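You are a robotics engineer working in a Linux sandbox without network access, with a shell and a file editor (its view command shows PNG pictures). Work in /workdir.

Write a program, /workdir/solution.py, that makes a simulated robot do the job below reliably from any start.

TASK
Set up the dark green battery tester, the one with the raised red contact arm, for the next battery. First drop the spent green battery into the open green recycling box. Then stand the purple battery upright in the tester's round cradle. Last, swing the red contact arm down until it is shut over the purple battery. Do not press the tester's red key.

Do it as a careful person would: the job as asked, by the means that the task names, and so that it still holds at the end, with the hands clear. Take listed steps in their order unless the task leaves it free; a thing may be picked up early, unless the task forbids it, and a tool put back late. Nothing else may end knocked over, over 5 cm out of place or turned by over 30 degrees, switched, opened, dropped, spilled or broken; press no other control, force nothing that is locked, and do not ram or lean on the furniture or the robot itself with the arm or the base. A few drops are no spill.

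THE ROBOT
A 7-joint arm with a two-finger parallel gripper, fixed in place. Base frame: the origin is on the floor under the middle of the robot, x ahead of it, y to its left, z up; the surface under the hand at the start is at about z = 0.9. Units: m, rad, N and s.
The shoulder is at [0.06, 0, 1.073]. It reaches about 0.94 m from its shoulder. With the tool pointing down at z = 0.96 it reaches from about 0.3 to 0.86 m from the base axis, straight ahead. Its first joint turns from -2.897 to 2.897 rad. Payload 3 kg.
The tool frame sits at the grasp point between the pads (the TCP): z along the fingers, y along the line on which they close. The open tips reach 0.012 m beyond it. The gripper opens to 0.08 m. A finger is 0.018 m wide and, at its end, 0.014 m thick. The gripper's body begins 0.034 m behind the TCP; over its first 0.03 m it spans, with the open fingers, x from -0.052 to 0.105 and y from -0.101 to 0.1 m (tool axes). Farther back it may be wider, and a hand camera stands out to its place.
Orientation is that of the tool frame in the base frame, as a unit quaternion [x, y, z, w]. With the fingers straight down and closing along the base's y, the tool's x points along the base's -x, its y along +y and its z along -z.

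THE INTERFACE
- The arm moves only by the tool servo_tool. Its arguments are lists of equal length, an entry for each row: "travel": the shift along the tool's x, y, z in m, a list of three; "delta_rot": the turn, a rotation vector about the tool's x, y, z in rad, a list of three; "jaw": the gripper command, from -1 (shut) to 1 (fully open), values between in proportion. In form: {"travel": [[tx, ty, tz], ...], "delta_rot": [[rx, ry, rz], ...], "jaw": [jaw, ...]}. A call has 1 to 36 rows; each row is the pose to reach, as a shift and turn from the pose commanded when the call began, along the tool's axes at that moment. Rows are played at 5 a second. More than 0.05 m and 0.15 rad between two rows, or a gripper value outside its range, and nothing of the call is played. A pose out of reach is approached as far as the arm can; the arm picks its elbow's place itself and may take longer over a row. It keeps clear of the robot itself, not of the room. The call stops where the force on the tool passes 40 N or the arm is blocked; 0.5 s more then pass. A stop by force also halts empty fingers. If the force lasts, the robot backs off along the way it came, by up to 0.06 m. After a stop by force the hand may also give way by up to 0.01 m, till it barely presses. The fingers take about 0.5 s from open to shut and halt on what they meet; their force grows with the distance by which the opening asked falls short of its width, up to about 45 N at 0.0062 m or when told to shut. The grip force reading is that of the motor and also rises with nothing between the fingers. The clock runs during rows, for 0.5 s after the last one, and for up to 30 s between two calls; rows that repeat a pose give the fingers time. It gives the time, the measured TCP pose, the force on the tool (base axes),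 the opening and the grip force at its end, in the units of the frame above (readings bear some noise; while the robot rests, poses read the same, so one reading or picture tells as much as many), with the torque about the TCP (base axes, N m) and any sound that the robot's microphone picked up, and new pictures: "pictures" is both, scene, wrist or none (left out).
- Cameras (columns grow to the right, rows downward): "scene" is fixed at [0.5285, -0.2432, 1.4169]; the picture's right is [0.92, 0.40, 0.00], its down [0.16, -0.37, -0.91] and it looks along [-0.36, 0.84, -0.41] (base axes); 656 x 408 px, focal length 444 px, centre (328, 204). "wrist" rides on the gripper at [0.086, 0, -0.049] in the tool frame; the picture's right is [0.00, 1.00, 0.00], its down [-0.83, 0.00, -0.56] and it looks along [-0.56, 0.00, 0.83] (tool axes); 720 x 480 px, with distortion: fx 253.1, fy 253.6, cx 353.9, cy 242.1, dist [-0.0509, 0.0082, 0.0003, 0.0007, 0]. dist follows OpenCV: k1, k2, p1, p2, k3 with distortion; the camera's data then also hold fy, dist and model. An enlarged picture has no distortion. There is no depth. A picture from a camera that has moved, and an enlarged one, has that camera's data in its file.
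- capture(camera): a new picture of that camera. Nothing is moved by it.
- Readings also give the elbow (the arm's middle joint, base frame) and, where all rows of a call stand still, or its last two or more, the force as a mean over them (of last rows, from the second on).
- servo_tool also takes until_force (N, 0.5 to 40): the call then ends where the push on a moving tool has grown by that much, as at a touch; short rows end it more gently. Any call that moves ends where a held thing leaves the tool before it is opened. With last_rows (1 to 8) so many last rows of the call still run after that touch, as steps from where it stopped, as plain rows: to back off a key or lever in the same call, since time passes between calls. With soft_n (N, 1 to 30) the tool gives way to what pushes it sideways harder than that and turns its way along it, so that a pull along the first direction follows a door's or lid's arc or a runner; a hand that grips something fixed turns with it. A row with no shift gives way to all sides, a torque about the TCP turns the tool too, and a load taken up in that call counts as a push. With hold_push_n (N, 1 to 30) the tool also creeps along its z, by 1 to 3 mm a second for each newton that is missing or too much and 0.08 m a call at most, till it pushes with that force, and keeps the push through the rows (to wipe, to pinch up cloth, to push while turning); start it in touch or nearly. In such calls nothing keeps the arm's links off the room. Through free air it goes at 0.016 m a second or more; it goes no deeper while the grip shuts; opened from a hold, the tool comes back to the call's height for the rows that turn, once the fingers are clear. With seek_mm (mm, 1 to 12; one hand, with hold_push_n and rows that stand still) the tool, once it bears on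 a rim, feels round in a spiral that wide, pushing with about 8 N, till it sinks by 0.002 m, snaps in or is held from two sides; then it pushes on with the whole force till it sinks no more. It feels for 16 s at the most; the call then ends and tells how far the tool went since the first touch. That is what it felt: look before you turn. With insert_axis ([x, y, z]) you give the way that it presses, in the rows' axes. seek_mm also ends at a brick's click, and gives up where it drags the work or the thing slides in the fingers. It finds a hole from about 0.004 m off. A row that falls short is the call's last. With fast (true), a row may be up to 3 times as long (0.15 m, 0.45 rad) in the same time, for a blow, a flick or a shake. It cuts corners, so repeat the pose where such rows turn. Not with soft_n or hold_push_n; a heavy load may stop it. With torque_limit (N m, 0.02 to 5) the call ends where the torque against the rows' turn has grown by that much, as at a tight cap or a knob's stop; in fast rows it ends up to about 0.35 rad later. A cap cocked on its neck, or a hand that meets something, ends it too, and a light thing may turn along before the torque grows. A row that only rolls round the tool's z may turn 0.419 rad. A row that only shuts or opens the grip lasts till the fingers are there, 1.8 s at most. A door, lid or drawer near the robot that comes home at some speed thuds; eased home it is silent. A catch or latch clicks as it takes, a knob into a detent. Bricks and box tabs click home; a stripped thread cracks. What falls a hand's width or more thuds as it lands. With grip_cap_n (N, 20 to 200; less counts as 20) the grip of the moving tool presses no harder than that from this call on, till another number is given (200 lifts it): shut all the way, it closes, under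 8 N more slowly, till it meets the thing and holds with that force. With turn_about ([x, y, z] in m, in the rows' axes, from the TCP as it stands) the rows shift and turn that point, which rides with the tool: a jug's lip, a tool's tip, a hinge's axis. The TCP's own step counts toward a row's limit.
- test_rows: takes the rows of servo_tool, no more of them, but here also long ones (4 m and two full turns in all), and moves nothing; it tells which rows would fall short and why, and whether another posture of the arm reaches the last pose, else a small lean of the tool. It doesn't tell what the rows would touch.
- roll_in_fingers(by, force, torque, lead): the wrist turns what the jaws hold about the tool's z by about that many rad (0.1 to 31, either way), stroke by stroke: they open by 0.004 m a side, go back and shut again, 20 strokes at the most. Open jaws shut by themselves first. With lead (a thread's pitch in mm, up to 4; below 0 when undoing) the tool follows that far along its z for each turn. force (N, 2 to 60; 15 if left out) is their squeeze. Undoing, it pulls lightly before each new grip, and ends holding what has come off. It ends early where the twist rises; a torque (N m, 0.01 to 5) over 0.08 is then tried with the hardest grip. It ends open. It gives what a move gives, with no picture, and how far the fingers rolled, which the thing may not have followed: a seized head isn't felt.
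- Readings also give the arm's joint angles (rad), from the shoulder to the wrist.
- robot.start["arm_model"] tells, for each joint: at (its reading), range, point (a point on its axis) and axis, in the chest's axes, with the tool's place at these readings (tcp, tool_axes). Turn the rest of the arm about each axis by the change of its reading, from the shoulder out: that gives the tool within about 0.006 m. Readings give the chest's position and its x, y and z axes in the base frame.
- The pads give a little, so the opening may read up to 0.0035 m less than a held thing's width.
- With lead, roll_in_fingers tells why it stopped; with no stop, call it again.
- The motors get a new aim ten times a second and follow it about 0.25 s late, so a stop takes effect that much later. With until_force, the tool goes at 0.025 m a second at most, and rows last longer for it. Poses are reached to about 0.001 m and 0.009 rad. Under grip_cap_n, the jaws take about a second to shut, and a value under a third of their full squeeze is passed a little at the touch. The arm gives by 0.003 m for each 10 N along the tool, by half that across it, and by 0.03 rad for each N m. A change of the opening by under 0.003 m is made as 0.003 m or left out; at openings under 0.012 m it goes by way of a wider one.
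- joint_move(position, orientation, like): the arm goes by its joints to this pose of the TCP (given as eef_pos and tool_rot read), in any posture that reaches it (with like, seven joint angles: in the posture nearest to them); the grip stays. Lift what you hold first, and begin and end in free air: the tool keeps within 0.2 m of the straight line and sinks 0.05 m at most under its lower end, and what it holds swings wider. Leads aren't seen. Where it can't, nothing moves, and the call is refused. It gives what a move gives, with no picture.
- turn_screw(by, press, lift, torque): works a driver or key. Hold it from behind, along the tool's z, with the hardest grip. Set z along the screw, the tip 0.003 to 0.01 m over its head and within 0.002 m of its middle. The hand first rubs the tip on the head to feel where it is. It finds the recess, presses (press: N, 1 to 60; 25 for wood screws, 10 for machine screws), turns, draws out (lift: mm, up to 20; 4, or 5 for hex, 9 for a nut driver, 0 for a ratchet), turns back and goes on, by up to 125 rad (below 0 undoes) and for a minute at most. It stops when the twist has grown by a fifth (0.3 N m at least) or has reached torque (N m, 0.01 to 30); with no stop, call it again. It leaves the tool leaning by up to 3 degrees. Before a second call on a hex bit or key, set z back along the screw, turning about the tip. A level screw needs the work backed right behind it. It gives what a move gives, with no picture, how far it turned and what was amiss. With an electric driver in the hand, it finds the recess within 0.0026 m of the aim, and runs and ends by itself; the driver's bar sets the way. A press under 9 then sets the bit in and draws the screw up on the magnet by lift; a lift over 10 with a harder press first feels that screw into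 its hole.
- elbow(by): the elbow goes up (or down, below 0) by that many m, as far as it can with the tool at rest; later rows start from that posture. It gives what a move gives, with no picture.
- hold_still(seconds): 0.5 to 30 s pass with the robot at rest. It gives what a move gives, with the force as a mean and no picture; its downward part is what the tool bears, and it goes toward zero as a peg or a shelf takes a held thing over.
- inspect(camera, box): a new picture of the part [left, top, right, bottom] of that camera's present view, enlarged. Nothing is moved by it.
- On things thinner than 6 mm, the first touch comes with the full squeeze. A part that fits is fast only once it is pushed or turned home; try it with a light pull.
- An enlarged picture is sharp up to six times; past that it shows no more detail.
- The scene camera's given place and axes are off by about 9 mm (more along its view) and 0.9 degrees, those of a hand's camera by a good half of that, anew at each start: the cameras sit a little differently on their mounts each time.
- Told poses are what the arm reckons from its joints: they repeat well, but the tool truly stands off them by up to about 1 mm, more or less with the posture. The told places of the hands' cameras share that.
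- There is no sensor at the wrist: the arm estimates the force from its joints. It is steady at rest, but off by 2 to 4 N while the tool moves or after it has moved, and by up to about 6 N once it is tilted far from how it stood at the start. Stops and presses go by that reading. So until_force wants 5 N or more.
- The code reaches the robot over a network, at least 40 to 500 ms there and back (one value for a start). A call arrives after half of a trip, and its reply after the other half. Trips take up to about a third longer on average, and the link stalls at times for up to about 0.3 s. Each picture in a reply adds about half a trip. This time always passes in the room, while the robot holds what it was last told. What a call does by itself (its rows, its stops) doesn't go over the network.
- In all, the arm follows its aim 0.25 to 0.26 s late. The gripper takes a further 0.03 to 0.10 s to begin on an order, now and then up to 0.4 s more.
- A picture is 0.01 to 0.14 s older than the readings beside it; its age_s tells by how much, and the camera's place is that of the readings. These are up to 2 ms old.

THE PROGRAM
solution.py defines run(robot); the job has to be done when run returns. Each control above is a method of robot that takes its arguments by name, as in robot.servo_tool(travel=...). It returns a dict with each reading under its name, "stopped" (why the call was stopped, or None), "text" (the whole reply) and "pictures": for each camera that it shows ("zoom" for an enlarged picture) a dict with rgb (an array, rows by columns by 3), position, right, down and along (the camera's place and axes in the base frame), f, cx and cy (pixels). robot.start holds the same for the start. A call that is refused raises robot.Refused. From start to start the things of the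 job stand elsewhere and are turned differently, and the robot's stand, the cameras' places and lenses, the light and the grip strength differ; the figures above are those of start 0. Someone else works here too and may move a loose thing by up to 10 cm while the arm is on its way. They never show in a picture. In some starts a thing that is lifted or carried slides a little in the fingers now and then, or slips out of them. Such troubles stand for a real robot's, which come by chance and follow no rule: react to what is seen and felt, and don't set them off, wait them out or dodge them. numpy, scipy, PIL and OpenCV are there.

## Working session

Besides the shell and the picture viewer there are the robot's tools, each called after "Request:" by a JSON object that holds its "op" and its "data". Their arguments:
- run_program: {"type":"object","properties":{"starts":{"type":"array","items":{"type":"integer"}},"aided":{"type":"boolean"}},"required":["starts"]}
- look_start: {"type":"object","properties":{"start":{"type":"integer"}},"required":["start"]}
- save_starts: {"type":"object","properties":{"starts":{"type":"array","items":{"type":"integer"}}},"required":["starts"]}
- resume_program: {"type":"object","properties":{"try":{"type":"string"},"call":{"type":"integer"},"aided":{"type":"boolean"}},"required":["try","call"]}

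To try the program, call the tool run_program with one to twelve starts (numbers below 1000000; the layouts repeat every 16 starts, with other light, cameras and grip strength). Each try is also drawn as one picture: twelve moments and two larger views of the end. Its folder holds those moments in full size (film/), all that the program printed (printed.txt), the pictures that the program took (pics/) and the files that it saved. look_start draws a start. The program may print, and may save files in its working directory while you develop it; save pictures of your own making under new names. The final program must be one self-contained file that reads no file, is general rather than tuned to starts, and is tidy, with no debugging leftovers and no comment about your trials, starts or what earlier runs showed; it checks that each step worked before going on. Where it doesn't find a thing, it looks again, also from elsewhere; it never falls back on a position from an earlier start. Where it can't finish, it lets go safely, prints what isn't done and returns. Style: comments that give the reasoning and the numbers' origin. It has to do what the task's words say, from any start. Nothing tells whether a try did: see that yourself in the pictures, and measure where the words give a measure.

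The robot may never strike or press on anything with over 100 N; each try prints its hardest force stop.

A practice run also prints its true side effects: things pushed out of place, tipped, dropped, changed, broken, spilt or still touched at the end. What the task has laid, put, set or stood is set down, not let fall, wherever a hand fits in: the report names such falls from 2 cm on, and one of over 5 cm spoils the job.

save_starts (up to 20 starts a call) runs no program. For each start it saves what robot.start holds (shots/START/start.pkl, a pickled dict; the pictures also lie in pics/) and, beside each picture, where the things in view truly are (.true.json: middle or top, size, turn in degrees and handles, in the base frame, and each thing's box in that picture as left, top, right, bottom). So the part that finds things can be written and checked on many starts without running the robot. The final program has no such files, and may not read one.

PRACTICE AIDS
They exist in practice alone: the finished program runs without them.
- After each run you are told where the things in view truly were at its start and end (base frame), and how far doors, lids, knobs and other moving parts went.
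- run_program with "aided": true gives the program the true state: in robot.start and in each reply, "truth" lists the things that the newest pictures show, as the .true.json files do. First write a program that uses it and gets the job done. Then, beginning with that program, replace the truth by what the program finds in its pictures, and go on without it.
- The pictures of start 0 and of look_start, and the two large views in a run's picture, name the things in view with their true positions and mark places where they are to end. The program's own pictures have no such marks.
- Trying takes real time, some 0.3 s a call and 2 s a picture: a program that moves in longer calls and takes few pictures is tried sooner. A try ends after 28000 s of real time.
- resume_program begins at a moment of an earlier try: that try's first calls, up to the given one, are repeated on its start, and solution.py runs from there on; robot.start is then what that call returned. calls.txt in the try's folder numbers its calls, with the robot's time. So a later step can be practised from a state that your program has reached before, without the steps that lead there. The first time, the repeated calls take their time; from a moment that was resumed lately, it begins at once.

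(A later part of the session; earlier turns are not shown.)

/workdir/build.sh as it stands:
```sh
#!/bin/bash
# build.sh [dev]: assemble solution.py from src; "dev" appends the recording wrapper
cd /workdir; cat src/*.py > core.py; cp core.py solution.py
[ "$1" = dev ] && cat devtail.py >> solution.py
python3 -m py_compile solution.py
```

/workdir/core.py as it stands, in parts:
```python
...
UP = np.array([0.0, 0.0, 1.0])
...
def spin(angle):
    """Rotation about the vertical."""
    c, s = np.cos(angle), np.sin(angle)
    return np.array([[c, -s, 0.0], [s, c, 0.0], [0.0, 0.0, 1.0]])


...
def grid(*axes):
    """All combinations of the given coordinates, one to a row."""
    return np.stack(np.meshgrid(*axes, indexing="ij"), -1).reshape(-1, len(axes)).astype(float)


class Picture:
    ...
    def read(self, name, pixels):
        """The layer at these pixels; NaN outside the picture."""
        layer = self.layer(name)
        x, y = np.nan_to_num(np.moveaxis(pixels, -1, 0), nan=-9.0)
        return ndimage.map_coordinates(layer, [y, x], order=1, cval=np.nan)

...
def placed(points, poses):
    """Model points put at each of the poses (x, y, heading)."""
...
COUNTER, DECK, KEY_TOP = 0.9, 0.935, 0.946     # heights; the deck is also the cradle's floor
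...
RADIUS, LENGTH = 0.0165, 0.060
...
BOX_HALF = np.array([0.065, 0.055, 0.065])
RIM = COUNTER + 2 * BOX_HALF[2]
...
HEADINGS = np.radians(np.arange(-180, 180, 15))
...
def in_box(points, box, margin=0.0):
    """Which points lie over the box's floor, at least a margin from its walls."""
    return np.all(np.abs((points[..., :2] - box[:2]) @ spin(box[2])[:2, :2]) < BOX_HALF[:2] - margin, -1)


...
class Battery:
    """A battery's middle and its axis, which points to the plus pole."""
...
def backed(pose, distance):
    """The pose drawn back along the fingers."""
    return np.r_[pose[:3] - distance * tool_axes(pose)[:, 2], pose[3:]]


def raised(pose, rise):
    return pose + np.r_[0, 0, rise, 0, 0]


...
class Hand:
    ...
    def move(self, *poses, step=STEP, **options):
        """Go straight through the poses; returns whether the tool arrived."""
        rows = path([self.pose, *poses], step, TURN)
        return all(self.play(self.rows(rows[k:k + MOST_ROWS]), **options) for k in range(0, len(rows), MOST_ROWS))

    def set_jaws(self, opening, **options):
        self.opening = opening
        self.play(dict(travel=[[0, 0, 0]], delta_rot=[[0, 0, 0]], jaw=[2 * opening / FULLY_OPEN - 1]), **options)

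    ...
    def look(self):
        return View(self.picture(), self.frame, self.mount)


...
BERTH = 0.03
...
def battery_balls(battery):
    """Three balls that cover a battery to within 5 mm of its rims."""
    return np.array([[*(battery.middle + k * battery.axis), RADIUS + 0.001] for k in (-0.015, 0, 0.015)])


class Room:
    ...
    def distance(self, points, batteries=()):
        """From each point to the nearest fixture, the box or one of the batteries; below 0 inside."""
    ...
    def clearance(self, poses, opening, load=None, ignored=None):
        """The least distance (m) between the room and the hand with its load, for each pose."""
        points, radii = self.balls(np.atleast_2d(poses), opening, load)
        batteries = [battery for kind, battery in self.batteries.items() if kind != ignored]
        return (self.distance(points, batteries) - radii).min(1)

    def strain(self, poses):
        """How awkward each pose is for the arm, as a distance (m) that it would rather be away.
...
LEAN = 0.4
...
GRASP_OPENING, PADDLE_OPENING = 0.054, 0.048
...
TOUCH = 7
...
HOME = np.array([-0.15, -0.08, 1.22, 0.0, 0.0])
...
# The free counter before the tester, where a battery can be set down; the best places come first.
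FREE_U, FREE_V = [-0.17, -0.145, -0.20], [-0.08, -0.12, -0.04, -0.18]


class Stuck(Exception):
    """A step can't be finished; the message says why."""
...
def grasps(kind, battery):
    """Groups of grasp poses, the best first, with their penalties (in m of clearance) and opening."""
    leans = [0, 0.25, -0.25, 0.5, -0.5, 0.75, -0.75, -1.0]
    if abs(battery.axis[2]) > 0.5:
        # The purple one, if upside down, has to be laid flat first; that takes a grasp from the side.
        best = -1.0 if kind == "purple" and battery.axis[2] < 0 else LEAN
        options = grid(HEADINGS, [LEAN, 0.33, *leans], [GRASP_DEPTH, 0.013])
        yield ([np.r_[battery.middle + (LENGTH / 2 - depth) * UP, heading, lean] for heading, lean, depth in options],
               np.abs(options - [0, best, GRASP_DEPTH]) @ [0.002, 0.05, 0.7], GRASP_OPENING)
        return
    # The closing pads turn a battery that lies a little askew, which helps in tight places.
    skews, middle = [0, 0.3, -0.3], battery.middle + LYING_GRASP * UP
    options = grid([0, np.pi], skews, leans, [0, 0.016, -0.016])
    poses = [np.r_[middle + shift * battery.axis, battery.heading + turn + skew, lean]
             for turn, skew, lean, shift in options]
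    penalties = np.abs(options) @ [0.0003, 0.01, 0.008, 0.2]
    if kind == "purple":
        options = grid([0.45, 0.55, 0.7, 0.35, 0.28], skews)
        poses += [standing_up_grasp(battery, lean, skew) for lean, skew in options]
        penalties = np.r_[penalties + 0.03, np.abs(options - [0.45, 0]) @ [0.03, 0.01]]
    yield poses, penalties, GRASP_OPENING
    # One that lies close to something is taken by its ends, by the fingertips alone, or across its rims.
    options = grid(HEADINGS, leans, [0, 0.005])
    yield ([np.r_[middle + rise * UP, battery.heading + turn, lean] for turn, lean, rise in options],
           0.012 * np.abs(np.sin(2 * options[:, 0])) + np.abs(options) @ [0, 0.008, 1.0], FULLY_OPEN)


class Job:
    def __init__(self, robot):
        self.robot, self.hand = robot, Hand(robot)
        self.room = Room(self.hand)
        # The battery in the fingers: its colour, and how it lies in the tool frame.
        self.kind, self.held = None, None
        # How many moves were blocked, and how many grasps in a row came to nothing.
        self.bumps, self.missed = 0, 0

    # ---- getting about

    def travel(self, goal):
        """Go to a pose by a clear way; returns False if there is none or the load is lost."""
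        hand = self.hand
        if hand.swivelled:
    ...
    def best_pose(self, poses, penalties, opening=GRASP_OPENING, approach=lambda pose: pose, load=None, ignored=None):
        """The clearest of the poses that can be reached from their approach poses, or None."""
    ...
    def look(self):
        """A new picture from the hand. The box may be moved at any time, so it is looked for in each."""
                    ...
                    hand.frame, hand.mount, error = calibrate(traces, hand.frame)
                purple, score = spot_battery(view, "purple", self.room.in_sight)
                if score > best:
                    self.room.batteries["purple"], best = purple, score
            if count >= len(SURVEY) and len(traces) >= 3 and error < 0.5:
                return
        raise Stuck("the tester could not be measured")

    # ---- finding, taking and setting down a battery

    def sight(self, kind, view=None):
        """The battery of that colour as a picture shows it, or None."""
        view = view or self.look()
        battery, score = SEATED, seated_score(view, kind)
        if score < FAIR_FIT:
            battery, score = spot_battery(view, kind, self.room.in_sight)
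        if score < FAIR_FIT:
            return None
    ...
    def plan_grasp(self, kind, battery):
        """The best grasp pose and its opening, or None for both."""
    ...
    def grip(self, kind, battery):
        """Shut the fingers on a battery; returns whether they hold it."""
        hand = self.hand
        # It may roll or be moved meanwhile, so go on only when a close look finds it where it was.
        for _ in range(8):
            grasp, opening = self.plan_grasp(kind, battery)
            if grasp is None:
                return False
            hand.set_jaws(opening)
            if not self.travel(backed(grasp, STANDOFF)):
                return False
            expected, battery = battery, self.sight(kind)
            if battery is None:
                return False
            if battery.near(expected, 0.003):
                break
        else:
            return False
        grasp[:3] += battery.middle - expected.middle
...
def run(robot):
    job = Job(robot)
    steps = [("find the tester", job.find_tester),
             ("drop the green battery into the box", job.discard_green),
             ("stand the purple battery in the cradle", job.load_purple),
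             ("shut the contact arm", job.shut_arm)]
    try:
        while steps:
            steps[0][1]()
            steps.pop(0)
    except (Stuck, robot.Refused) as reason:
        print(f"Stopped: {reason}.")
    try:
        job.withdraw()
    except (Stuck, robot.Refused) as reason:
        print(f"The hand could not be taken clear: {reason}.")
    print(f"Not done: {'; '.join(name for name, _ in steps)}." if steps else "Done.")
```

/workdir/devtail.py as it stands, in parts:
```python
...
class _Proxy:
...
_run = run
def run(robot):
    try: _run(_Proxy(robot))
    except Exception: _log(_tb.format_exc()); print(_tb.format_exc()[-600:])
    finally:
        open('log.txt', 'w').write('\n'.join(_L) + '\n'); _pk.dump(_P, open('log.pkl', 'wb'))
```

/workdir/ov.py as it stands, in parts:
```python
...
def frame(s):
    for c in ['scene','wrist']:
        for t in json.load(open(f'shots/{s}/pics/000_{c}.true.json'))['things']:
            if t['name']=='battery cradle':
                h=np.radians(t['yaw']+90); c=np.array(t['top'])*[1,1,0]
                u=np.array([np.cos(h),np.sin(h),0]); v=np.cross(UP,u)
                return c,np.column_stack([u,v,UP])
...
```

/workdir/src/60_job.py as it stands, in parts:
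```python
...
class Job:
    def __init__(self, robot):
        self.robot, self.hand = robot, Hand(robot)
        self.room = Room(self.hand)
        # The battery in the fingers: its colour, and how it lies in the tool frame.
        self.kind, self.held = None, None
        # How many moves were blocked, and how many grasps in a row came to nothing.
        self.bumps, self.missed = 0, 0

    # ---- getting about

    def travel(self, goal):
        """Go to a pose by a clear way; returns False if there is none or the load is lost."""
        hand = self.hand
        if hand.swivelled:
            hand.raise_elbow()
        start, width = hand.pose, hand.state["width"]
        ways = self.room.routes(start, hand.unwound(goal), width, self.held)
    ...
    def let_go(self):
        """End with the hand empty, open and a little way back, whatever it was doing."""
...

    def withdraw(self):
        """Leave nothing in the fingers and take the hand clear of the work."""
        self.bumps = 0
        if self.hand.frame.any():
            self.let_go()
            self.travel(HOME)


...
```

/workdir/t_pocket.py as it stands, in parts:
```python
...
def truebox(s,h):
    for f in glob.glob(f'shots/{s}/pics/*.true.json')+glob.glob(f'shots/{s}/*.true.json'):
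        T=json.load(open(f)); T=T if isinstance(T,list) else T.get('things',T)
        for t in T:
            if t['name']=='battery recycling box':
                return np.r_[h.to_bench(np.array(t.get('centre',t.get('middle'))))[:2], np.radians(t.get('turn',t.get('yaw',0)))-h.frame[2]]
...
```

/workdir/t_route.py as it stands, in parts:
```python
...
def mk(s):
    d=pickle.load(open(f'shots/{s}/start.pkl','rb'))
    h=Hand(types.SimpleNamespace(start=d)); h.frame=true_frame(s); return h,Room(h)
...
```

```bash
cd /workdir && cp -r src src_before_box && python3 - <<'E'
import re
p='src/60_job.py'; s=open(p).read()
s=s.replace('''FREE_U, FREE_V = [-0.17, -0.145, -0.20], [-0.08, -0.12, -0.04, -0.18]
''','''FREE_U, FREE_V = [-0.17, -0.145, -0.20], [-0.08, -0.12, -0.04, -0.18]
# The free strip behind the tester, in which the box can be slid: the u and the range of v of its middle.
STRIP_U, STRIP_V = 0.157, (-0.17, 0.07)
''')
s=s.replace('''    options = grid(HEADINGS, leans, [0, 0.005])
''','''    options = grid(HEADINGS, [*leans, LEAN, -LEAN], [0, 0.005])
''')
s=s.replace('''        self.bumps, self.missed = 0, 0

''','''        self.bumps, self.missed = 0, 0
        self.steps = [("find the tester", self.find_tester),
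                      ("drop the green battery into the box", self.discard_green),
                      ("stand the purple battery in the cradle", self.load_purple),
                      ("shut the contact arm", self.shut_arm)]

''')
s=s.replace('''    # ---- finding, taking and setting down a battery
''','''    # ---- moving the box, should a battery have fallen beside it

    def wall_grasp(self, shift):
        """A pose that holds the top of one of the box's walls and has room for the shift, or None."""
        room, box = self.room, self.room.box
        # The fingertips go 16 mm under the rim; at these leans the camera stays as far over it.
        options = grid(np.arange(4), [0, 0.03, -0.03], [-1, 1], [0, 0.15, -0.15, 0.3, -0.3])
        poses = np.array([np.r_[placed(np.array([[BOX_HALF[int(wall) % 2], along, RIM - 0.004]]),
                                       box + [0, 0, wall * np.pi / 2])[0, 0], box[2] + (wall + side) * np.pi / 2, lean]
                          for wall, along, side, lean in options])
        room.box = None
        gaps = np.min([room.clearance(poses + part * shift, GRASP_OPENING) for part in np.linspace(0, 1, 9)], 0)
        penalties = np.abs(options) @ [0, 0.1, 0, 0.01] - np.minimum(gaps, BERTH)
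        free = gaps > 0.005
        pose = self.best_pose(poses[free], penalties[free], approach=lambda pose: pose + shift) if free.any() else None
        room.box = box
        return pose

    def slide_box(self, goal):
        """Slide the box to a place (u, v); returns whether it is seen there."""
        hand, room = self.hand, self.room
        shift = np.r_[goal - room.box[:2], 0, 0, 0]
        grasp = self.wall_grasp(shift)
        hand.set_jaws(GRASP_OPENING)
        if grasp is None or not self.travel(raised(grasp, 0.04)):
            return False
        if hand.move(grasp, step=0.01, until_force=TOUCH + 3):
            hand.set_jaws(0.0, grip_cap_n=20)
            hand.move(grasp + shift, step=0.01, until_force=2 * TOUCH)
            hand.set_jaws(GRASP_OPENING)
            room.box = room.box + np.r_[hand.pose[:2] - grasp[:2], 0]
        hand.move(raised(hand.pose, 0.04))
        self.travel(HOME)
        self.look()
        return np.linalg.norm(room.box[:2] - goal) < 0.02

    def make_room(self, kind, battery):
        """Slide the box aside if that lets the hand get at the battery; it is put back last of all."""
        room, box = self.room, self.room.box
        for v in sorted(np.linspace(*STRIP_V, 7), key=lambda v: -abs(v - battery.middle[1])):
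            room.box = goal = np.r_[STRIP_U, v, box[2]]
            sweeps = any(in_box(battery.middle, between, -0.005) for between in np.linspace(box, goal, 10))
            helps = not sweeps and self.plan_grasp(kind, battery)[0] is not None
            room.box = box
            if helps and self.wall_grasp(np.r_[goal[:2] - box[:2], 0, 0, 0]) is not None:
                self.steps.insert(len(self.steps), ("put the box back", lambda: self.return_box(box[:2])))
                self.slide_box(goal[:2])
                return

    def return_box(self, place):
        self.travel(HOME)
        self.look()
        if not any(self.slide_box(place) for _ in range(3)):
            raise Stuck("the box could not be slid back")

    # ---- finding, taking and setting down a battery
''')
s=s.replace('''            if grasp is None:
                return False
            hand.set_jaws(opening)
''','''            if grasp is None:
                self.make_room(kind, battery)
                return False
            hand.set_jaws(opening)
''')
s=s.replace('''    steps = [("find the tester", job.find_tester),
             ("drop the green battery into the box", job.discard_green),
             ("stand the purple battery in the cradle", job.load_purple),
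             ("shut the contact arm", job.shut_arm)]
''','''    steps = job.steps
''')
open(p,'w').write(s)
E
./build.sh dev
cat > t_room.py <<'E'
from t_pocket import *
import core
def case(a):
    s,u,v,hd,box=a
    h,r=mk(s); box=truebox(s,h) if box is None else np.array(box)
    j=Job(h.robot); j.hand=h; j.room=r; r.box=box; h.reaches=lambda *p:True
    b=Battery([u,v,COUNTER+RADIUS],[np.cos(hd),np.sin(hd),0]); r.batteries['green']=b
    if j.plan_grasp('green',b)[0] is not None: return 'ok'
    out=[]; t=time.process_time()
    j.slide_box=lambda goal: out.append((np.round(box[:2],3).tolist(),np.round(goal,3).tolist(),np.round(j.wall_grasp(np.r_[goal-box[:2],0,0,0]),2).tolist()))
    j.make_room('green',b)
    return (out[0],round(time.process_time()-t)) if out else None
if __name__=='__main__':
    C=[(10,.089,-.070,-1.57,[.159,.006,1.6]),(4,.107,-.078,-1.74,None),(6,.08,-.218,1.6,None),(8,.0975,.109,1.46,None),(9,.077,-.124,-1.69,None)]
    for c,x in zip(C,Pool(2).map(case,C)): print(c,x)
    rng=np.random.default_rng(0); C=[]
    R={s:mk(s) for s in range(16)}
    for s in R: R[s][1].box=truebox(s,R[s][0])
    while len(C)<100:
        s=int(rng.integers(16)); u,v,hd=rng.uniform([.06,-.23,-.6],[.12,.15,.6]); hd+=np.pi/2
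        b=Battery([u,v,COUNTER+RADIUS],[np.cos(hd),np.sin(hd),0])
        if R[s][1].distance(battery_balls(b)[:,:3]+.001*UP).min()>.0125 and R[s][1].distance(b.middle+np.outer([-.028,.028],b.axis)).min()>.005: C.append((s,u,v,hd,None))
    X=Pool(2).map(case,C)
    print('ok',sum(x=='ok' for x in X),'stuck',sum(x is None for x in X),'by sliding',sum(isinstance(x,tuple) for x in X))
    print([(c[0],*np.round(c[1:3],2).tolist()) for c,x in zip(C,X) if x is None])
E
export OMP_NUM_THREADS=1 OPENBLAS_NUM_THREADS=1; time python3 t_room.py
```

```text
(10, 0.089, -0.07, -1.57, [0.159, 0.006, 1.6]) None
(4, 0.107, -0.078, -1.74, None) None
(6, 0.08, -0.218, 1.6, None) (([0.146, -0.098], [0.157, 0.03], [0.15, -0.15, 1.03, 0.1, 0.15]), 1)
(8, 0.0975, 0.109, 1.46, None) (([0.148, 0.024], [0.157, -0.17], [0.16, -0.04, 1.03, 0.12, 0.3]), 1)
(9, 0.077, -0.124, -1.69, None) None
ok 55 stuck 26 by sliding 19
[(6, 0.1, 0.03), (4, 0.08, -0.01), (1, 0.1, 0.04), (11, 0.07, -0.03), (9, 0.09, -0.0), (7, 0.11, -0.05), (12, 0.07, -0.09), (9, 0.11, -0.03), (2, 0.11, -0.02), (4, 0.12, 0.04), (9, 0.11, 0.01), (12, 0.1, 0.03), (12, 0.09, -0.05), (2, 0.12, 0.03), (13, 0.08, -0.01), (12, 0.1, 0.03), (5, 0.08, 0.01), (7, 0.08, -0.02), (13, 0.09, -0.04), (1, 0.1, -0.01), (4, 0.09, -0.08), (3, 0.08, 0.0), (1, 0.11, -0.06), (15, 0.1, 0.03), (2, 0.09, 0.01), (4, 0.11, -0.05)]
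real	1m28.408s
user	2m3.138s
sys	0m8.593s
```

```bash
cd /workdir && grep -h "PIC" runs/031_start3033/log.txt | tail -1 | cut -c1-200; grep -h "=spot_box" runs/031_start3033/log.txt | tail -1; cat > t_room2.py <<'E'
from t_pocket import *
for s,u,v,hd,box in [(10,.089,-.070,-1.57,[.159,.006,1.6]),(4,.107,-.078,-1.74,None),(9,.077,-.124,-1.69,None),(4,.09,-.08,1.57,None),(12,.07,-.09,1.57,None),(9,.09,0,1.57,None),(2,.12,.03,1.57,None)]:
    h,r=mk(s); box=truebox(s,h) if box is None else np.array(box)
    j=Job(h.robot); j.hand=h; j.room=r; r.box=box; h.reaches=lambda *p:True
    b=Battery([u,v,COUNTER+RADIUS],[np.cos(hd),np.sin(hd),0]); r.batteries['green']=b
    out=[]
    for vv in [*np.linspace(-.17,.07,7),.11]:
        r.box=goal=np.r_[.157,vv,box[2]]
        sw=any(in_box(b.middle, between, -0.005) for between in np.linspace(box, goal, 10)); g=j.plan_grasp('green',b)[0] is not None
        r.box=box
        out.append('%.2f:%s%s%s'%(vv,'S'*sw,'G'*g,'W'*(j.wall_grasp(np.r_[goal[:2]-box[:2],0,0,0]) is not None)))
    r.box=None
    best=[]
    for P,_,op in grasps('green',b):
        P=np.array(P); B=np.array([backed(p,.055) for p in P]); r.batteries={}
        g=np.minimum(r.clearance(P,op),r.clearance(B,op)); st=np.maximum(r.strain(P),r.strain(B)); g[st>.14]=-1
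        best.append((round(1000*g.max(),1),np.round(P[np.argmax(g)],2).tolist()))
    print(s,u,v,out,best)
E
export OMP_NUM_THREADS=1; python3 t_room2.py
```

```text
      #41 PIC 13 wrist ery[0.0717 -0.1219 0.924] t90; box[0.1517 -0.1392 0.965] t0; ery[-0.2935 -0.378 0.93] t0; cr[-0.0003 0.0001]; arm 105.0
      =spot_box ([0.1548 -0.1396 -0.1125], 0.923) (0.1s)
10 0.089 -0.07 ['-0.17:W', '-0.13:W', '-0.09:W', '-0.05:W', '-0.01:W', '0.03:W', '0.07:', '0.11:'] [(np.float64(-12.4), [0.09, -0.09, 0.92, -1.27, -0.75]), (np.float64(-2.4), [0.09, -0.07, 0.92, 0.26, 0.25])]
4 0.107 -0.078 ['-0.17:W', '-0.13:SW', '-0.09:SW', '-0.05:SW', '-0.01:SW', '0.03:SW', '0.07:SW', '0.11:SGW'] [(np.float64(1.0), [0.11, -0.06, 0.92, -1.44, -0.25]), (np.float64(8.6), [0.11, -0.08, 0.92, -3.83, 0.25])]
9 0.077 -0.124 ['-0.17:W', '-0.13:W', '-0.09:W', '-0.05:SGW', '-0.01:SGW', '0.03:SGW', '0.07:SG', '0.11:SGW'] [(np.float64(7.5), [0.08, -0.14, 0.92, -1.39, 0.0]), (np.float64(12.9), [0.08, -0.12, 0.92, -4.05, 0.5])]
4 0.09 -0.08 ['-0.17:W', '-0.13:W', '-0.09:W', '-0.05:W', '-0.01:W', '0.03:W', '0.07:W', '0.11:GW'] [(np.float64(-10.9), [0.09, -0.1, 0.92, 5.01, -1.0]), (np.float64(6.9), [0.09, -0.08, 0.92, -0.26, -0.25])]
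12 0.07 -0.09 ['-0.17:W', '-0.13:W', '-0.09:W', '-0.05:W', '-0.01:W', '0.03:W', '0.07:G', '0.11:G'] [(np.float64(-11.7), [0.07, -0.11, 0.92, 1.87, 0.25]), (np.float64(8.2), [0.07, -0.09, 0.92, -0.26, -0.25])]
9 0.09 0 ['-0.17:W', '-0.13:W', '-0.09:W', '-0.05:W', '-0.01:SW', '0.03:SW', '0.07:S', '0.11:SW'] [(np.float64(-12.0), [0.09, 0.02, 0.92, 1.27, -0.5]), (np.float64(-1.5), [0.09, 0.0, 0.92, 2.62, 0.4])]
2 0.12 0.03 ['-0.17:W', '-0.13:W', '-0.09:W', '-0.05:W', '-0.01:SW', '0.03:SW', '0.07:SW', '0.11:SW'] [(np.float64(-2.4), [0.12, 0.03, 0.92, 1.57, -0.5]), (np.float64(0.8), [0.12, 0.03, 0.92, 1.57, -0.4])]
```

```bash
cd /workdir && sed -i 's/in_box(battery.middle, between, -0.005)/in_box(battery.middle, between, 0.005)/' src/60_job.py && python3 - <<'E'
s=open('devtail.py').read()
if 'resumed' not in s:
    s=s.replace("s.n = 0\n","s.n = 0\n    def resumed(s):\n        s.start = dict(s.start); s.start['pictures'] = {c: s._r.capture(camera=c)['pictures'][c] for c in ('scene', 'wrist')}; return s\n",1)
    s=s.replace("try: _run(_Proxy(robot))","try: _run(_Proxy(robot) if len(robot.start.get('pictures') or ()) == 2 else _Proxy(robot).resumed())")
open('devtail.py','w').write(s)
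E
./build.sh dev; for r in 031_start3030 031_start3032 031_start3033; do grep -A12 INJECT runs/$r/log.txt | grep -E '#[0-9]+' | cut -c1-110; echo; done
```

```text
        #31 servo r13 t 39.1 [0.1117 -0.1147 1.124 0.3362 0.3334] F [-1.2 -0.6 0.6] w 0.038 g 0.1 q [0.9 0.1 0
        #32 servo r1 t 40.2 [0.1116 -0.1146 1.124 0.3336 0.336] F [-1.3 -0.3 0.7] w 0 g 25.3 q [0.9 0.1 0.1 1.
    #33 servo r2 t 41.4 [0.1114 -0.1145 1.144 0.3336 0.336] F [0.5 -1.2 -0.8] w 0 g 24.8 q [0.9 0.1 0.1 1.9 0.
      #34 servo r1 t 42.7 [0.1113 -0.1144 1.144 0.333 0.3398] F [0.1 -1.2 -0.2] w 0.0538 g 0 q [0.9 0.1 0.1 1.
      #35 servo r4 t 44.2 [0.0943 -0.1207 1.196 0.3336 0.336] F [-0.3 -0.4 0.1] w 0.0538 g 0.1 q [0.9 0 0.1 1.

        #31 servo r14 t 46.6 [0.0912 0.0488 1.157 -0.2529 0.4398] F [-1.1 -0.1 0.2] w 0.038 g 0 q [1.2 0.2 0.1
        #32 servo r1 t 48 [0.0914 0.0491 1.156 -0.254 0.4364] F [-1.2 -1.6 -0.4] w 0 g 29.7 q [1.2 0.2 0.1 1.7
    #33 servo r2 t 49.3 [0.0913 0.0493 1.176 -0.2517 0.4368] F [0.4 -1.3 -1.4] w 0 g 29.8 q [1.2 0.2 0.1 1.7 -
      #34 servo r1 t 50.9 [0.0913 0.0492 1.176 -0.254 0.4364] F [0.7 -1.4 -1.4] w 0.0538 g 0.1 q [1.2 0.2 0.1 
      #35 servo r4 t 52.7 [0.069 0.0552 1.226 -0.2522 0.4363] F [0.9 -1.3 -1] w 0.0538 g 0.1 q [1.2 0.1 0.1 1.

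        #31 servo r7 t 31.1 [0.0393 -0.0753 1.111 0.0188 0.3761] F [-1 0.1 2.4] w 0.0372 g 0.1 q [1.1 -0.1 -0.
        #32 servo r1 t 32.1 [0.0392 -0.0751 1.111 0.017 0.3762] F [-0.6 0.4 1.9] w 0 g 32.5 q [1.1 -0.1 -0.1 2
    #33 servo r2 t 33.1 [0.0392 -0.0751 1.131 0.0166 0.3794] F [-0.9 0.8 0.3] w 0 g 32.8 q [1.1 -0.1 -0.1 2.2 
      #34 servo r1 t 34.3 [0.0391 -0.0752 1.131 0.0166 0.3794] F [-0.7 0.7 0.4] w 0.0539 g 0 q [1.1 -0.1 -0.1 
      #35 servo r4 t 35.7 [0.0188 -0.0755 1.181 0.0164 0.3812] F [-0.9 0.7 -0.3] w 0.0539 g 0 q [1.1 -0.2 -0.1
```

Request:
{"op": "resume_program", "data": {"try": "031_start3030", "call": 35, "aided": true}}

```text
start 3030: the program ran to its end; ended at 323 s after 160 calls; force stops 0; side effects: none; picture: runs/051_start3030/film.png
truly, at the start (base frame, m): battery middle [0.267, 0.536, 0.965], turned -135.0 degrees; battery recycling box middle [0.44, 0.57, 0.965], turned -129.0 degrees; battery middle [0.311, 0.303, 0.93], turned -145.0 degrees; battery cradle top [0.267, 0.536, 0.935], turned -45.0 degrees; battery tester contact arm middle [0.307, 0.576, 1.052], turned to 105.0 degrees (shut 0.0, open 105.0); soap press lever middle [0.042, 0.65, 1.217], turned to -0.0 degrees (shut 0.0, open 55.0); soap press ram middle [0.069, 0.677, 1.051], slid to 0.0 (shut 0.0, open 0.037); soap press punch middle [0.069, 0.677, 1.001], slid to -0.0 (shut 0.0, open 0.01); soap bar middle [-0.012, 0.476, 0.913], turned -45.0 degrees; soap bar middle [-0.09, 0.554, 0.913], turned -45.0 degrees; duster middle [0.207, 0.867, 1.309], its own corners [[0.125, 0.938, 1.238], [0.271, 0.789, 1.242], [0.284, 0.801, 1.24], [0.139, 0.95, 1.242]], 13% lying open; battery test key middle [0.304, 0.46, 0.942], slid to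 -0.0 (shut 0.0, open 0.003)
truly, at the end (base frame, m): battery recycling box middle [0.447, 0.575, 0.965], turned -133.0 degrees; battery middle [0.267, 0.537, 0.965], turned -75.0 degrees; battery cradle top [0.267, 0.536, 0.935], turned -45.0 degrees; battery tester contact arm middle [0.262, 0.531, 1.005], turned to 1.4 degrees (shut 0.0, open 105.0); battery test key middle [0.304, 0.46, 0.942], slid to -0.0 (shut 0.0, open 0.003); light bulb middle [0.38, 0.281, 0.956], turned -135.0 degrees; soap press lever middle [0.042, 0.65, 1.217], turned to -0.0 degrees (shut 0.0, open 55.0); light bulb middle [0.437, 0.225, 0.956], turned -135.0 degrees; soap press ram middle [0.069, 0.677, 1.051], slid to 0.0 (shut 0.0, open 0.037); soap bar middle [-0.012, 0.476, 0.913], turned -45.0 degrees; soap press punch middle [0.069, 0.677, 1.001], slid to -0.0 (shut 0.0, open 0.01); light bulb middle [0.494, 0.168, 0.956], turned -135.0 degrees; bulb test key middle [0.55, 0.274, 0.957], slid to -0.0 (shut 0.0, open 0.003)
truly, parts that move: battery tester contact arm turns from 0 (shut) to 105 (open) degrees: 105 at the start, 1.3 to 105 on the way, 1.4 at the end; soap press lever turns from 0 (shut) to 55 (open) degrees: -0 at the start, -0 to -0 on the way, -0 at the end; soap press ram slides from 0 (shut) to 37 (open) mm: 0 at the start, 0 to 0 on the way, 0 at the end; soap press punch slides from 0 (shut) to 10 (open) mm: -0 at the start, -0 to -0 on the way, -0 at the end; battery test key slides from 0 (shut) to 3 (open) mm: -0 at the start, -0 to -0 on the way, -0 at the end; bulb test key slides from 0 (shut) to 3 (open) mm: -0 at the start, -0 to -0 on the way, -0 at the end
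Done.
```

Request:
{"op": "resume_program", "data": {"try": "031_start3032", "call": 35, "aided": true}}

```text
start 3032: the program ran to its end; ended at 408 s after 205 calls; force stops 0; side effects: none; picture: runs/052_start3032/film.png
truly, at the start (base frame, m): battery middle [0.267, 0.536, 0.965], turned -135.0 degrees; battery recycling box middle [0.355, 0.658, 0.965], turned 142.0 degrees; battery middle [0.271, 0.278, 0.93], turned -39.0 degrees; battery cradle top [0.267, 0.536, 0.935], turned -45.0 degrees; battery tester contact arm middle [0.307, 0.576, 1.052], turned to 105.0 degrees (shut 0.0, open 105.0); soap press lever middle [0.042, 0.65, 1.217], turned to -0.0 degrees (shut 0.0, open 55.0); battery test key middle [0.304, 0.46, 0.942], slid to -0.0 (shut 0.0, open 0.003); light bulb middle [0.38, 0.281, 0.956], turned -135.0 degrees; soap press ram middle [0.069, 0.677, 1.051], slid to 0.0 (shut 0.0, open 0.037)
truly, at the end (base frame, m): battery recycling box middle [0.362, 0.673, 0.965], turned 136.0 degrees; battery middle [0.268, 0.535, 0.965], turned -80.0 degrees; battery cradle top [0.267, 0.536, 0.935], turned -45.0 degrees; battery tester contact arm middle [0.262, 0.531, 1.005], turned to 1.4 degrees (shut 0.0, open 105.0); battery test key middle [0.304, 0.46, 0.942], slid to -0.0 (shut 0.0, open 0.003); light bulb middle [0.38, 0.281, 0.956], turned -135.0 degrees; soap press lever middle [0.042, 0.65, 1.217], turned to -0.0 degrees (shut 0.0, open 55.0); light bulb middle [0.437, 0.225, 0.956], turned -135.0 degrees; soap press ram middle [0.069, 0.677, 1.051], slid to 0.0 (shut 0.0, open 0.037); soap press punch middle [0.069, 0.677, 1.001], slid to -0.0 (shut 0.0, open 0.01); light bulb middle [0.494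, 0.168, 0.956], turned -135.0 degrees; bulb test key middle [0.55, 0.274, 0.957], slid to -0.0 (shut 0.0, open 0.003); soap bar middle [-0.062, 0.525, 0.913], turned -45.0 degrees
truly, parts that move: battery tester contact arm turns from 0 (shut) to 105 (open) degrees: 105 at the start, 1.3 to 105 on the way, 1.4 at the end; soap press lever turns from 0 (shut) to 55 (open) degrees: -0 at the start, -0 to -0 on the way, -0 at the end; battery test key slides from 0 (shut) to 3 (open) mm: -0 at the start, -0 to -0 on the way, -0 at the end; soap press ram slides from 0 (shut) to 37 (open) mm: 0 at the start, 0 to 0 on the way, 0 at the end; soap press punch slides from 0 (shut) to 10 (open) mm: -0 at the start, -0 to -0 on the way, -0 at the end; bulb test key slides from 0 (shut) to 3 (open) mm: -0 at the start, -0 to -0 on the way, -0 at the end
Done.
```

Request:
{"op": "resume_program", "data": {"try": "031_start3033", "call": 35, "aided": true}}

```text
start 3033: the program ran to its end; ended at 160 s after 73 calls; force stops 0; side effects: cell box was pushed out of place; picture: runs/053_start3033/film.png
truly, at the start (base frame, m): battery middle [0.303, 0.501, 0.965], turned -135.0 degrees; battery recycling box middle [0.501, 0.511, 0.965], turned -146.0 degrees; battery middle [0.361, 0.026, 0.93], turned -26.0 degrees; battery cradle top [0.303, 0.501, 0.935], turned -45.0 degrees; battery tester contact arm middle [0.342, 0.54, 1.052], turned to 105.0 degrees (shut 0.0, open 105.0); battery test key middle [0.339, 0.424, 0.942], slid to -0.0 (shut 0.0, open 0.003); light bulb middle [0.416, 0.246, 0.956], turned -135.0 degrees; soap press lever middle [0.078, 0.615, 1.217], turned to -0.0 degrees (shut 0.0, open 55.0); soap bar middle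 [0.093, 0.371, 0.913], turned -45.0 degrees; light bulb middle [0.472, 0.19, 0.956], turned -135.0 degrees; soap press ram middle [0.105, 0.642, 1.051], slid to 0.0 (shut 0.0, open 0.037); soap bar middle [0.015, 0.449, 0.913], turned -45.0 degrees; soap press punch middle [0.105, 0.642, 1.001], slid to -0.0 (shut 0.0, open 0.01); light bulb middle [0.529, 0.133, 0.956], turned -135.0 degrees
truly, at the end (base frame, m): battery middle [0.406, 0.498, 0.924], turned 45.0 degrees; battery recycling box middle [0.363, 0.658, 0.965], turned -138.0 degrees; battery middle [0.361, 0.026, 0.93], turned -26.0 degrees; battery cradle top [0.303, 0.501, 0.935], turned -45.0 degrees; battery tester contact arm middle [0.342, 0.54, 1.052], turned to 105.0 degrees (shut 0.0, open 105.0); battery test key middle [0.339, 0.424, 0.942], slid to -0.0 (shut 0.0, open 0.003); light bulb middle [0.416, 0.246, 0.956], turned -135.0 degrees; soap press lever middle [0.078, 0.615, 1.217], turned to -0.0 degrees (shut 0.0, open 55.0); soap bar middle [0.093, 0.371, 0.913], turned -45.0 degrees; light bulb middle [0.472, 0.19, 0.956], turned -135.0 degrees; soap press ram middle [0.105, 0.642, 1.051], slid to 0.0 (shut 0.0, open 0.037); soap press punch middle [0.105, 0.642, 1.001], slid to -0.0 (shut 0.0, open 0.01); soap bar middle [0.015, 0.449, 0.913], turned -45.0 degrees; light bulb middle [0.529, 0.133, 0.956], turned -135.0 degrees; bulb test key middle [0.585, 0.239, 0.957], slid to -0.0 (shut 0.0, open 0.003)
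truly, parts that move: battery tester contact arm turns from 0 (shut) to 105 (open) degrees: 105 at the start, 105 to 105 on the way, 105 at the end; battery test key slides from 0 (shut) to 3 (open) mm: -0 at the start, -0 to -0 on the way, -0 at the end; soap press lever turns from 0 (shut) to 55 (open) degrees: -0 at the start, -0 to -0 on the way, -0 at the end; soap press ram slides from 0 (shut) to 37 (open) mm: 0 at the start, 0 to 0 on the way, 0 at the end; soap press punch slides from 0 (shut) to 10 (open) mm: -0 at the start, -0 to -0 on the way, -0 at the end; bulb test key slides from 0 (shut) to 3 (open) mm: -0 at the start, -0 to -0 on the way, -0 at the end
Stopped: the green battery can't be taken from where it is.
Not done: drop the green battery into the box; stand the purple battery in the cradle; shut the contact arm; put the box back; put the box back; put the box back.
```

```bash
cd /workdir && for r in 051_start3030 052_start3032 053_start3033; do echo == $r; grep -E '>(pick|slide_box|make_room|return_box)|=(slide_box|wall_grasp|plan_grasp|pick|seat |drop_into)|STOP' runs/$r/log.txt | sed 's/^ *//' | cut -c1-150 | grep -v "plan_grasp (None" | uniq | head -40; done
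```

```text
== 051_start3030
>pick green B([0.0836 -0.2221 0.9165] ax [0.03 1 0])
>make_room green B([0.0836 -0.2221 0.9165] ax [0.03 1 0])
=plan_grasp ([0.0836 -0.2221 0.9195 -1.601 0], 0.054) (0.1s)
=wall_grasp [0.1632 -0.1534 1.026 0.045 0.15] (0.4s)
>slide_box [0.157 -0.01]
=wall_grasp [0.1632 -0.1534 1.026 0.045 0.15] (0.4s)
=slide_box True (6.0s)
=pick False (8.1s)
>pick green B([0.0789 -0.214 0.9165] ax [-0.078 0.997 0])
=plan_grasp ([0.0789 -0.214 0.9195 -1.493 0.25], 0.054) (0.1s)
=plan_grasp ([0.0885 -0.2261 0.9195 3.8 0.25], 0.054) (0.1s)
=plan_grasp ([0.073 -0.217 0.9195 -1.469 0.25], 0.054) (0.1s)
=plan_grasp ([0.0712 -0.2063 0.9195 1.981 -0.25], 0.054) (0.1s)
=plan_grasp ([0.0768 -0.2121 0.9195 -1.526 0.25], 0.054) (0.1s)
=plan_grasp ([0.0715 -0.2315 0.9245 -1.291 0.25], 0.08) (0.5s)
=plan_grasp ([0.0775 -0.2177 0.9195 -1.616 0.25], 0.054) (0.1s)
=plan_grasp ([0.0722 -0.2056 0.9195 1.845 -0.25], 0.054) (0.1s)
=pick False (22.1s)
>pick green B([0.0772 -0.2122 0.9165] ax [-0.04 0.999 0])
=plan_grasp ([0.0772 -0.2122 0.9195 1.611 -0.25], 0.054) (0.1s)
=pick True (2.3s)
=drop_into_box True (4.4s)
>pick purple B([-0.132 -0.197 0.93] ax [0 0 1])
=plan_grasp ([-0.132 -0.197 0.94 -1.047 0.4], 0.054) (0.4s)
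=plan_grasp ([-0.1797 -0.177 0.94 -1.309 0.4], 0.054) (0.3s)
=pick True (7.7s)
#124 servo r9 t 267.1 [-0.0011 0.0002 0.9742 -0.0013 0.3949] F [-0.9 -2.3 1.2] w 0.033 g 33.2 q [1.4 0.1 -0.2 2.3 -0.4 0.4 0.8] STOP stopped in row 9:
=seat True (3.3s)
>return_box [0.1607 -0.0985]
>slide_box [0.1607 -0.0985]
=wall_grasp [0.1519 -0.0662 1.026 0.03 0.15] (0.4s)
=slide_box True (4.3s)
== 052_start3032
>pick green B([0.0996 0.1107 0.9165] ax [0.082 0.997 0])
>make_room green B([0.0996 0.1107 0.9165] ax [0.082 0.997 0])
=plan_grasp ([0.1009 0.1266 0.9195 1.489 0], 0.054) (0.1s)
=plan_grasp ([0.1009 0.1266 0.9195 -1.653 0], 0.054) (0.1s)
=wall_grasp [0.1673 0.0937 1.026 0 0.15] (0.4s)
>slide_box [0.157 -0.01]
=wall_grasp [0.1673 0.0937 1.026 0 0.15] (0.4s)
=slide_box True (5.9s)
=pick False (9.2s)
>pick green B([0.0944 0.1087 0.9165] ax [0.215 0.977 0])
=plan_grasp ([0.0944 0.1087 0.9195 -1.264 0], 0.08) (0.6s)
#45 servo r7 t 136.9 [0.0953 0.1114 0.9813 -1.272 0.0442] F [0.1 -1 -0.5] w 0.0799 g 0.1 q [1.4 0.6 -0.1 1.5 -0 1.1 1.8] STOP stopped in row 3: the fo
=pick False (5.2s)
>pick green B([0.0955 0.1103 0.9165] ax [0.171 0.985 0])
=plan_grasp ([0.0955 0.1103 0.9195 -1.219 0], 0.08) (0.6s)
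=pick True (2.3s)
=drop_into_box True (3.2s)
>pick purple B([-0.1742 -0.1848 0.93] ax [0 0 1])
=plan_grasp ([-0.1742 -0.1848 0.94 -1.309 0.4], 0.054) (0.3s)
=plan_grasp ([-0.1804 -0.1849 0.94 -1.571 0.4], 0.054) (0.3s)
=pick True (6.6s)
#86 servo r7 t 209.1 [-0.0688 0.0005 1.02 -0.0019 0.3909] F [-0.8 -0.4 -0.4] w 0 g 29.6 q [1 -0.2 0.3 2.5 -0.3 0.5 0.7] STOP stopped in row 4: the hel
=seat False (2.3s)
>pick purple B([-0.1513 0.0327 0.9165] ax [-0.728 0.686 0])
=plan_grasp ([-0.1629 0.0437 0.9195 -0.7554 0.28], 0.054) (0.1s)
=pick True (1.3s)
=seat False (0.0s)
#107 servo r28 t 241.4 [-0.1844 -0.0427 0.9698 0.5062 -0.5704] F [-0.4 0.8 -1] w 0 g 29.4 q [0.9 0 0.4 2.3 -0 1.4 0] STOP stopped in row 16: the held 
>pick purple B([-0.19 -0.0221 0.9165] ax [-0.961 -0.278 0])
=plan_grasp ([-0.2053 -0.0266 0.9195 -0.0182 0.28], 0.054) (0.1s)
=plan_grasp ([-0.2084 -0.0274 0.9195 0.0218 0.28], 0.054) (0.1s)
=pick True (2.6s)
=seat False (0.0s)
#127 servo r23 t 270.1 [-0.2087 -0.0361 0.9704 0.1786 0.1217] F [0.1 -1.3 -0.7] w 0 g 29.2 q [1 -0.5 0.4 2.8 0.2 0.6 0.2] STOP stopped in row 4: the h
>pick purple B([-0.2013 -0.0326 0.9165] ax [-0.993 -0.12 0])
=plan_grasp ([-0.2172 -0.0345 0.9195 -0.18 0.28], 0.054) (0.1s)
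=pick True (1.2s)
=seat False (0.0s)
#143 servo r7 t 298.1 [-0.1999 -0.1168 0.9532 1.569 -1.292] F [-0.7 -0.6 -1.2] w 0.0314 g 38.1 q [1.1 0.2 0.5 2.4 -0.8 1.8 -0.3] STOP stopped in row 5
>pick purple B([-0.1989 -0.1207 0.93] ax [0 0 1])
== 053_start3033
>pick green B([0.0873 -0.1326 0.9165] ax [-0.161 -0.987 0])
>make_room green B([0.0873 -0.1326 0.9165] ax [-0.161 -0.987 0])
=plan_grasp ([0.0848 -0.1484 0.9195 -1.733 0], 0.054) (0.1s)
=plan_grasp ([0.0848 -0.1484 0.9195 -1.733 -0.75], 0.054) (0.1s)
=wall_grasp [0.1431 -0.1929 1.026 -0.1943 0.15] (0.3s)
>slide_box [0.157 -0.05]
=wall_grasp [0.1431 -0.1929 1.026 -0.1943 0.15] (0.3s)
#30 servo r9 t 70.4 [0.1437 -0.1845 1.028 -0.1646 0.1527] F [2.2 0.9 -0.7] w 0.0051 g 21.4 q [1 0.3 -0.3 1.8 0.1 0.9 0.1] STOP stopped in row 3: the f
=slide_box False (2.3s)
=pick False (3.7s)
>pick green B([0.0807 -0.1186 0.9165] ax [-0.03 -1 0])
>make_room green B([0.0807 -0.1186 0.9165] ax [-0.03 -1 0])
=plan_grasp ([0.0802 -0.1346 0.9195 -1.301 -0.25], 0.054) (0.1s)
=wall_grasp [0.149 -0.1893 1.026 3.037 -0.3] (0.3s)
>slide_box [0.157 0.07]
=wall_grasp [0.149 -0.1893 1.026 3.037 -0.3] (0.3s)
#45 servo r21 t 96.2 [0.1512 -0.1361 1.028 3.059 -0.304] F [0.4 2.7 -0.6] w 0.0044 g 21.2 q [1.1 0.3 -0.3 1.9 0 0.7 -3] STOP stopped in row 7: the for
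=slide_box False (2.6s)
=pick False (3.5s)
>pick green B([0.0826 -0.0917 0.9165] ax [-0.12 -0.993 0])
>make_room green B([0.0826 -0.0917 0.9165] ax [-0.12 -0.993 0])
=plan_grasp ([0.0826 -0.0917 0.9245 -0.3818 -0.25], 0.08) (0.4s)
=wall_grasp [0.1537 -0.1387 1.026 3.082 -0.3] (0.3s)
>slide_box [0.157 0.07]
=wall_grasp [0.1537 -0.1387 1.026 3.082 -0.3] (0.3s)
=slide_box True (3.4s)
=pick False (4.7s)
>pick green B([0.077 -0.0753 0.9165] ax [-0.022 -1 0])
>make_room green B([0.077 -0.0753 0.9165] ax [-0.022 -1 0])
=pick False (3.9s)
>pick green B([0.0758 -0.0753 0.9165] ax [-0.022 -1 0])
>make_room green B([0.0758 -0.0753 0.9165] ax [-0.022 -1 0])
=pick False (4.1s)
>pick green B([0.0766 -0.0753 0.9165] ax [-0.012 -1 0])
>make_room green B([0.0766 -0.0753 0.9165] ax [-0.012 -1 0])
```

View /workdir/runs/053_start3033/film.png

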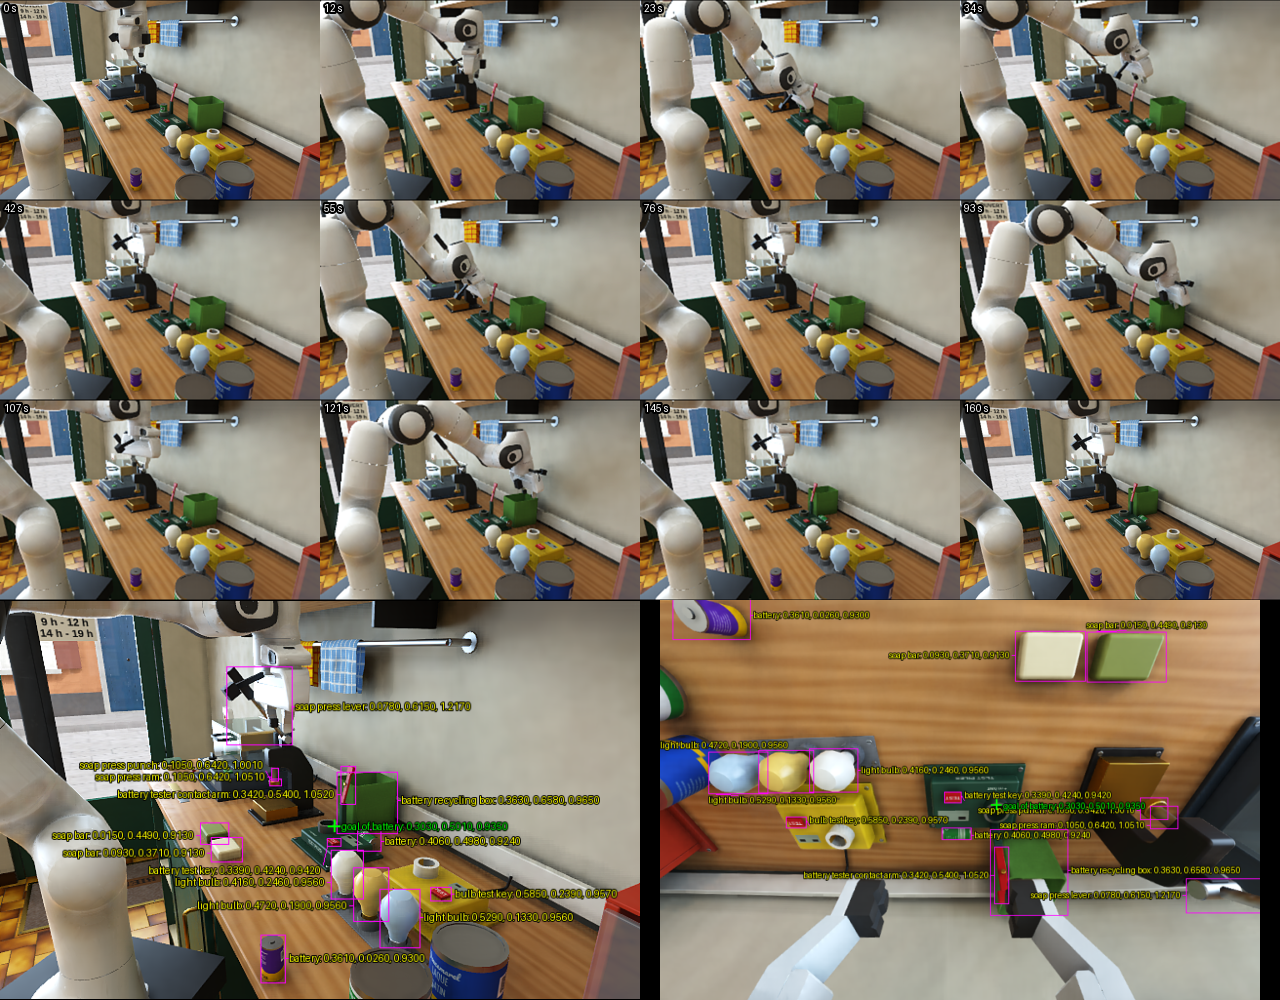

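```bash
cd /workdir && python3 - <<'E'
p='src/60_job.py'; s=open(p).read()
a=s.index('    # ---- moving the box, should'); b=s.index('    # ---- finding, taking and setting down')
s=s[:a]+'''    # ---- moving the box, should a battery have fallen beside it

    def plan_slide(self, v):
        """The hand's poses to slide the box along the strip to v, held by the top of a wall; or None."""
        room, box = self.room, self.room.box
        shift = np.r_[STRIP_U - box[0], v - box[1], 0, 0, 0]
        # The fingertips go 16 mm under the rim; at these leans the camera stays as far over it.
        options = grid(range(4), [0, 0.03, -0.03], [-1, 1], [0, 0.15, -0.15, 0.3, -0.3])
        poses = np.array([np.r_[spin(box[2] + wall * np.pi / 2) @ [BOX_HALF[int(wall) % 2], along, RIM - 0.004]
                                + [*box[:2], 0], box[2] + (wall + side) * np.pi / 2, lean]
                          for wall, along, side, lean in options])
        room.box = None
        gaps = np.min([room.clearance(poses + part * shift, GRASP_OPENING) for part in np.linspace(0, 1, 9)], 0)
        penalties = np.abs(options) @ [0, 0.1, 0, 0.01] - np.minimum(gaps, BERTH)
        free = gaps > 0.005
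        pose = self.best_pose(poses[free], penalties[free], approach=lambda pose: pose + shift) if free.any() else None
        room.box = box
        # First into the strip's middle, which takes it off the tester's foot plate and the battery.
        return None if pose is None else [pose, pose + shift * [1, 0, 0, 0, 0], pose + shift]

    def slide_box(self, v):
        """Returns whether the box is seen at its new place."""
        hand, room = self.hand, self.room
        way = self.plan_slide(v)
        hand.set_jaws(GRASP_OPENING)
        if way is None or not self.travel(raised(way[0], 0.04)):
            return False
        if hand.move(way[0], step=0.01, until_force=TOUCH + 3):
            hand.set_jaws(0.0, grip_cap_n=20)
            hand.move(*way[1:], step=0.01, until_force=2 * TOUCH)
            hand.set_jaws(GRASP_OPENING)
            room.box = room.box + np.r_[hand.pose[:2] - way[0][:2], 0]
        hand.move(raised(hand.pose, 0.04))
        self.travel(HOME)
        self.look()
        return abs(room.box[1] - v) < 0.015

    def make_room(self, kind, battery):
        """Slide the box aside, as far as may be, if that lets the hand get at the battery."""
        room, box = self.room, self.room.box
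        for v in sorted(np.linspace(*STRIP_V, 7), key=lambda v: -abs(v - battery.middle[1])):
            room.box = np.r_[STRIP_U, v, box[2]]
            sweeps = any(in_box(battery.middle, between, 0.005) for between in np.linspace(box, room.box, 10))
            helps = not sweeps and self.plan_grasp(kind, battery)[0] is not None
            room.box = box
            if helps and self.plan_slide(v):
                if self.box_stood is None:
                    self.box_stood = box[1]
                self.slide_box(v)
                return

'''+s[b:]
a=s.index('        self.steps = [('); b=s.index('    # ---- getting about')
s=s[:a]+'''        # The box's v before it was slid aside, if it was.
        self.box_stood = None

'''+s[b:]
a=s.index('    def withdraw(self):')
s=s[:a]+'''    def tidy_up(self):
        """Leave nothing in the fingers, the box where it stood and the hand clear of the work."""
        self.bumps = 0
        if self.hand.frame.any():
            self.let_go()
            self.travel(HOME)
        if self.box_stood is not None:
            self.look()
            if not any(self.slide_box(self.box_stood) for _ in range(3)):
                raise Stuck("the box could not be slid back")


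def run(robot):
    def finished(step):
        try:
            step()
        except (Stuck, robot.Refused) as reason:
            print(f"Stopped: {reason}.")
            return False
        return True

    job = Job(robot)
    steps = [("find the tester", job.find_tester),
             ("drop the green battery into the box", job.discard_green),
             ("stand the purple battery in the cradle", job.load_purple),
             ("shut the contact arm", job.shut_arm)]
    # The order matters, so no step is begun unless the one before it is done.
    while steps and finished(steps[0][1]):
        steps.pop(0)
    undone = [name for name, _ in steps] + ([] if finished(job.tidy_up) else ["tidy up"])
    print(f"Not done: {'; '.join(undone)}." if undone else "Done.")
'''
open(p,'w').write(s)
E
./build.sh dev; awk 'length>120{print FILENAME": "FNR}' src/*.py; grep -n "def let_go" -A12 src/60_job.py | head -20
```

```text
374:    def let_go(self):
375-        """End with the hand empty, open and a little way back, whatever it was doing."""
376-        if self.hand.opening > 0:
377-            return
378-        if self.holding():
379-            self.put_down()
380-        if self.hand.state["width"] < 0.02:
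381-            # The battery has slipped out and may lie right beside the fingers.
382-            self.hand.move(raised(self.hand.pose, 0.02), step=0.01)
383-        self.release()
384-
385-    # ---- step 1: the green battery into the box
386-
```

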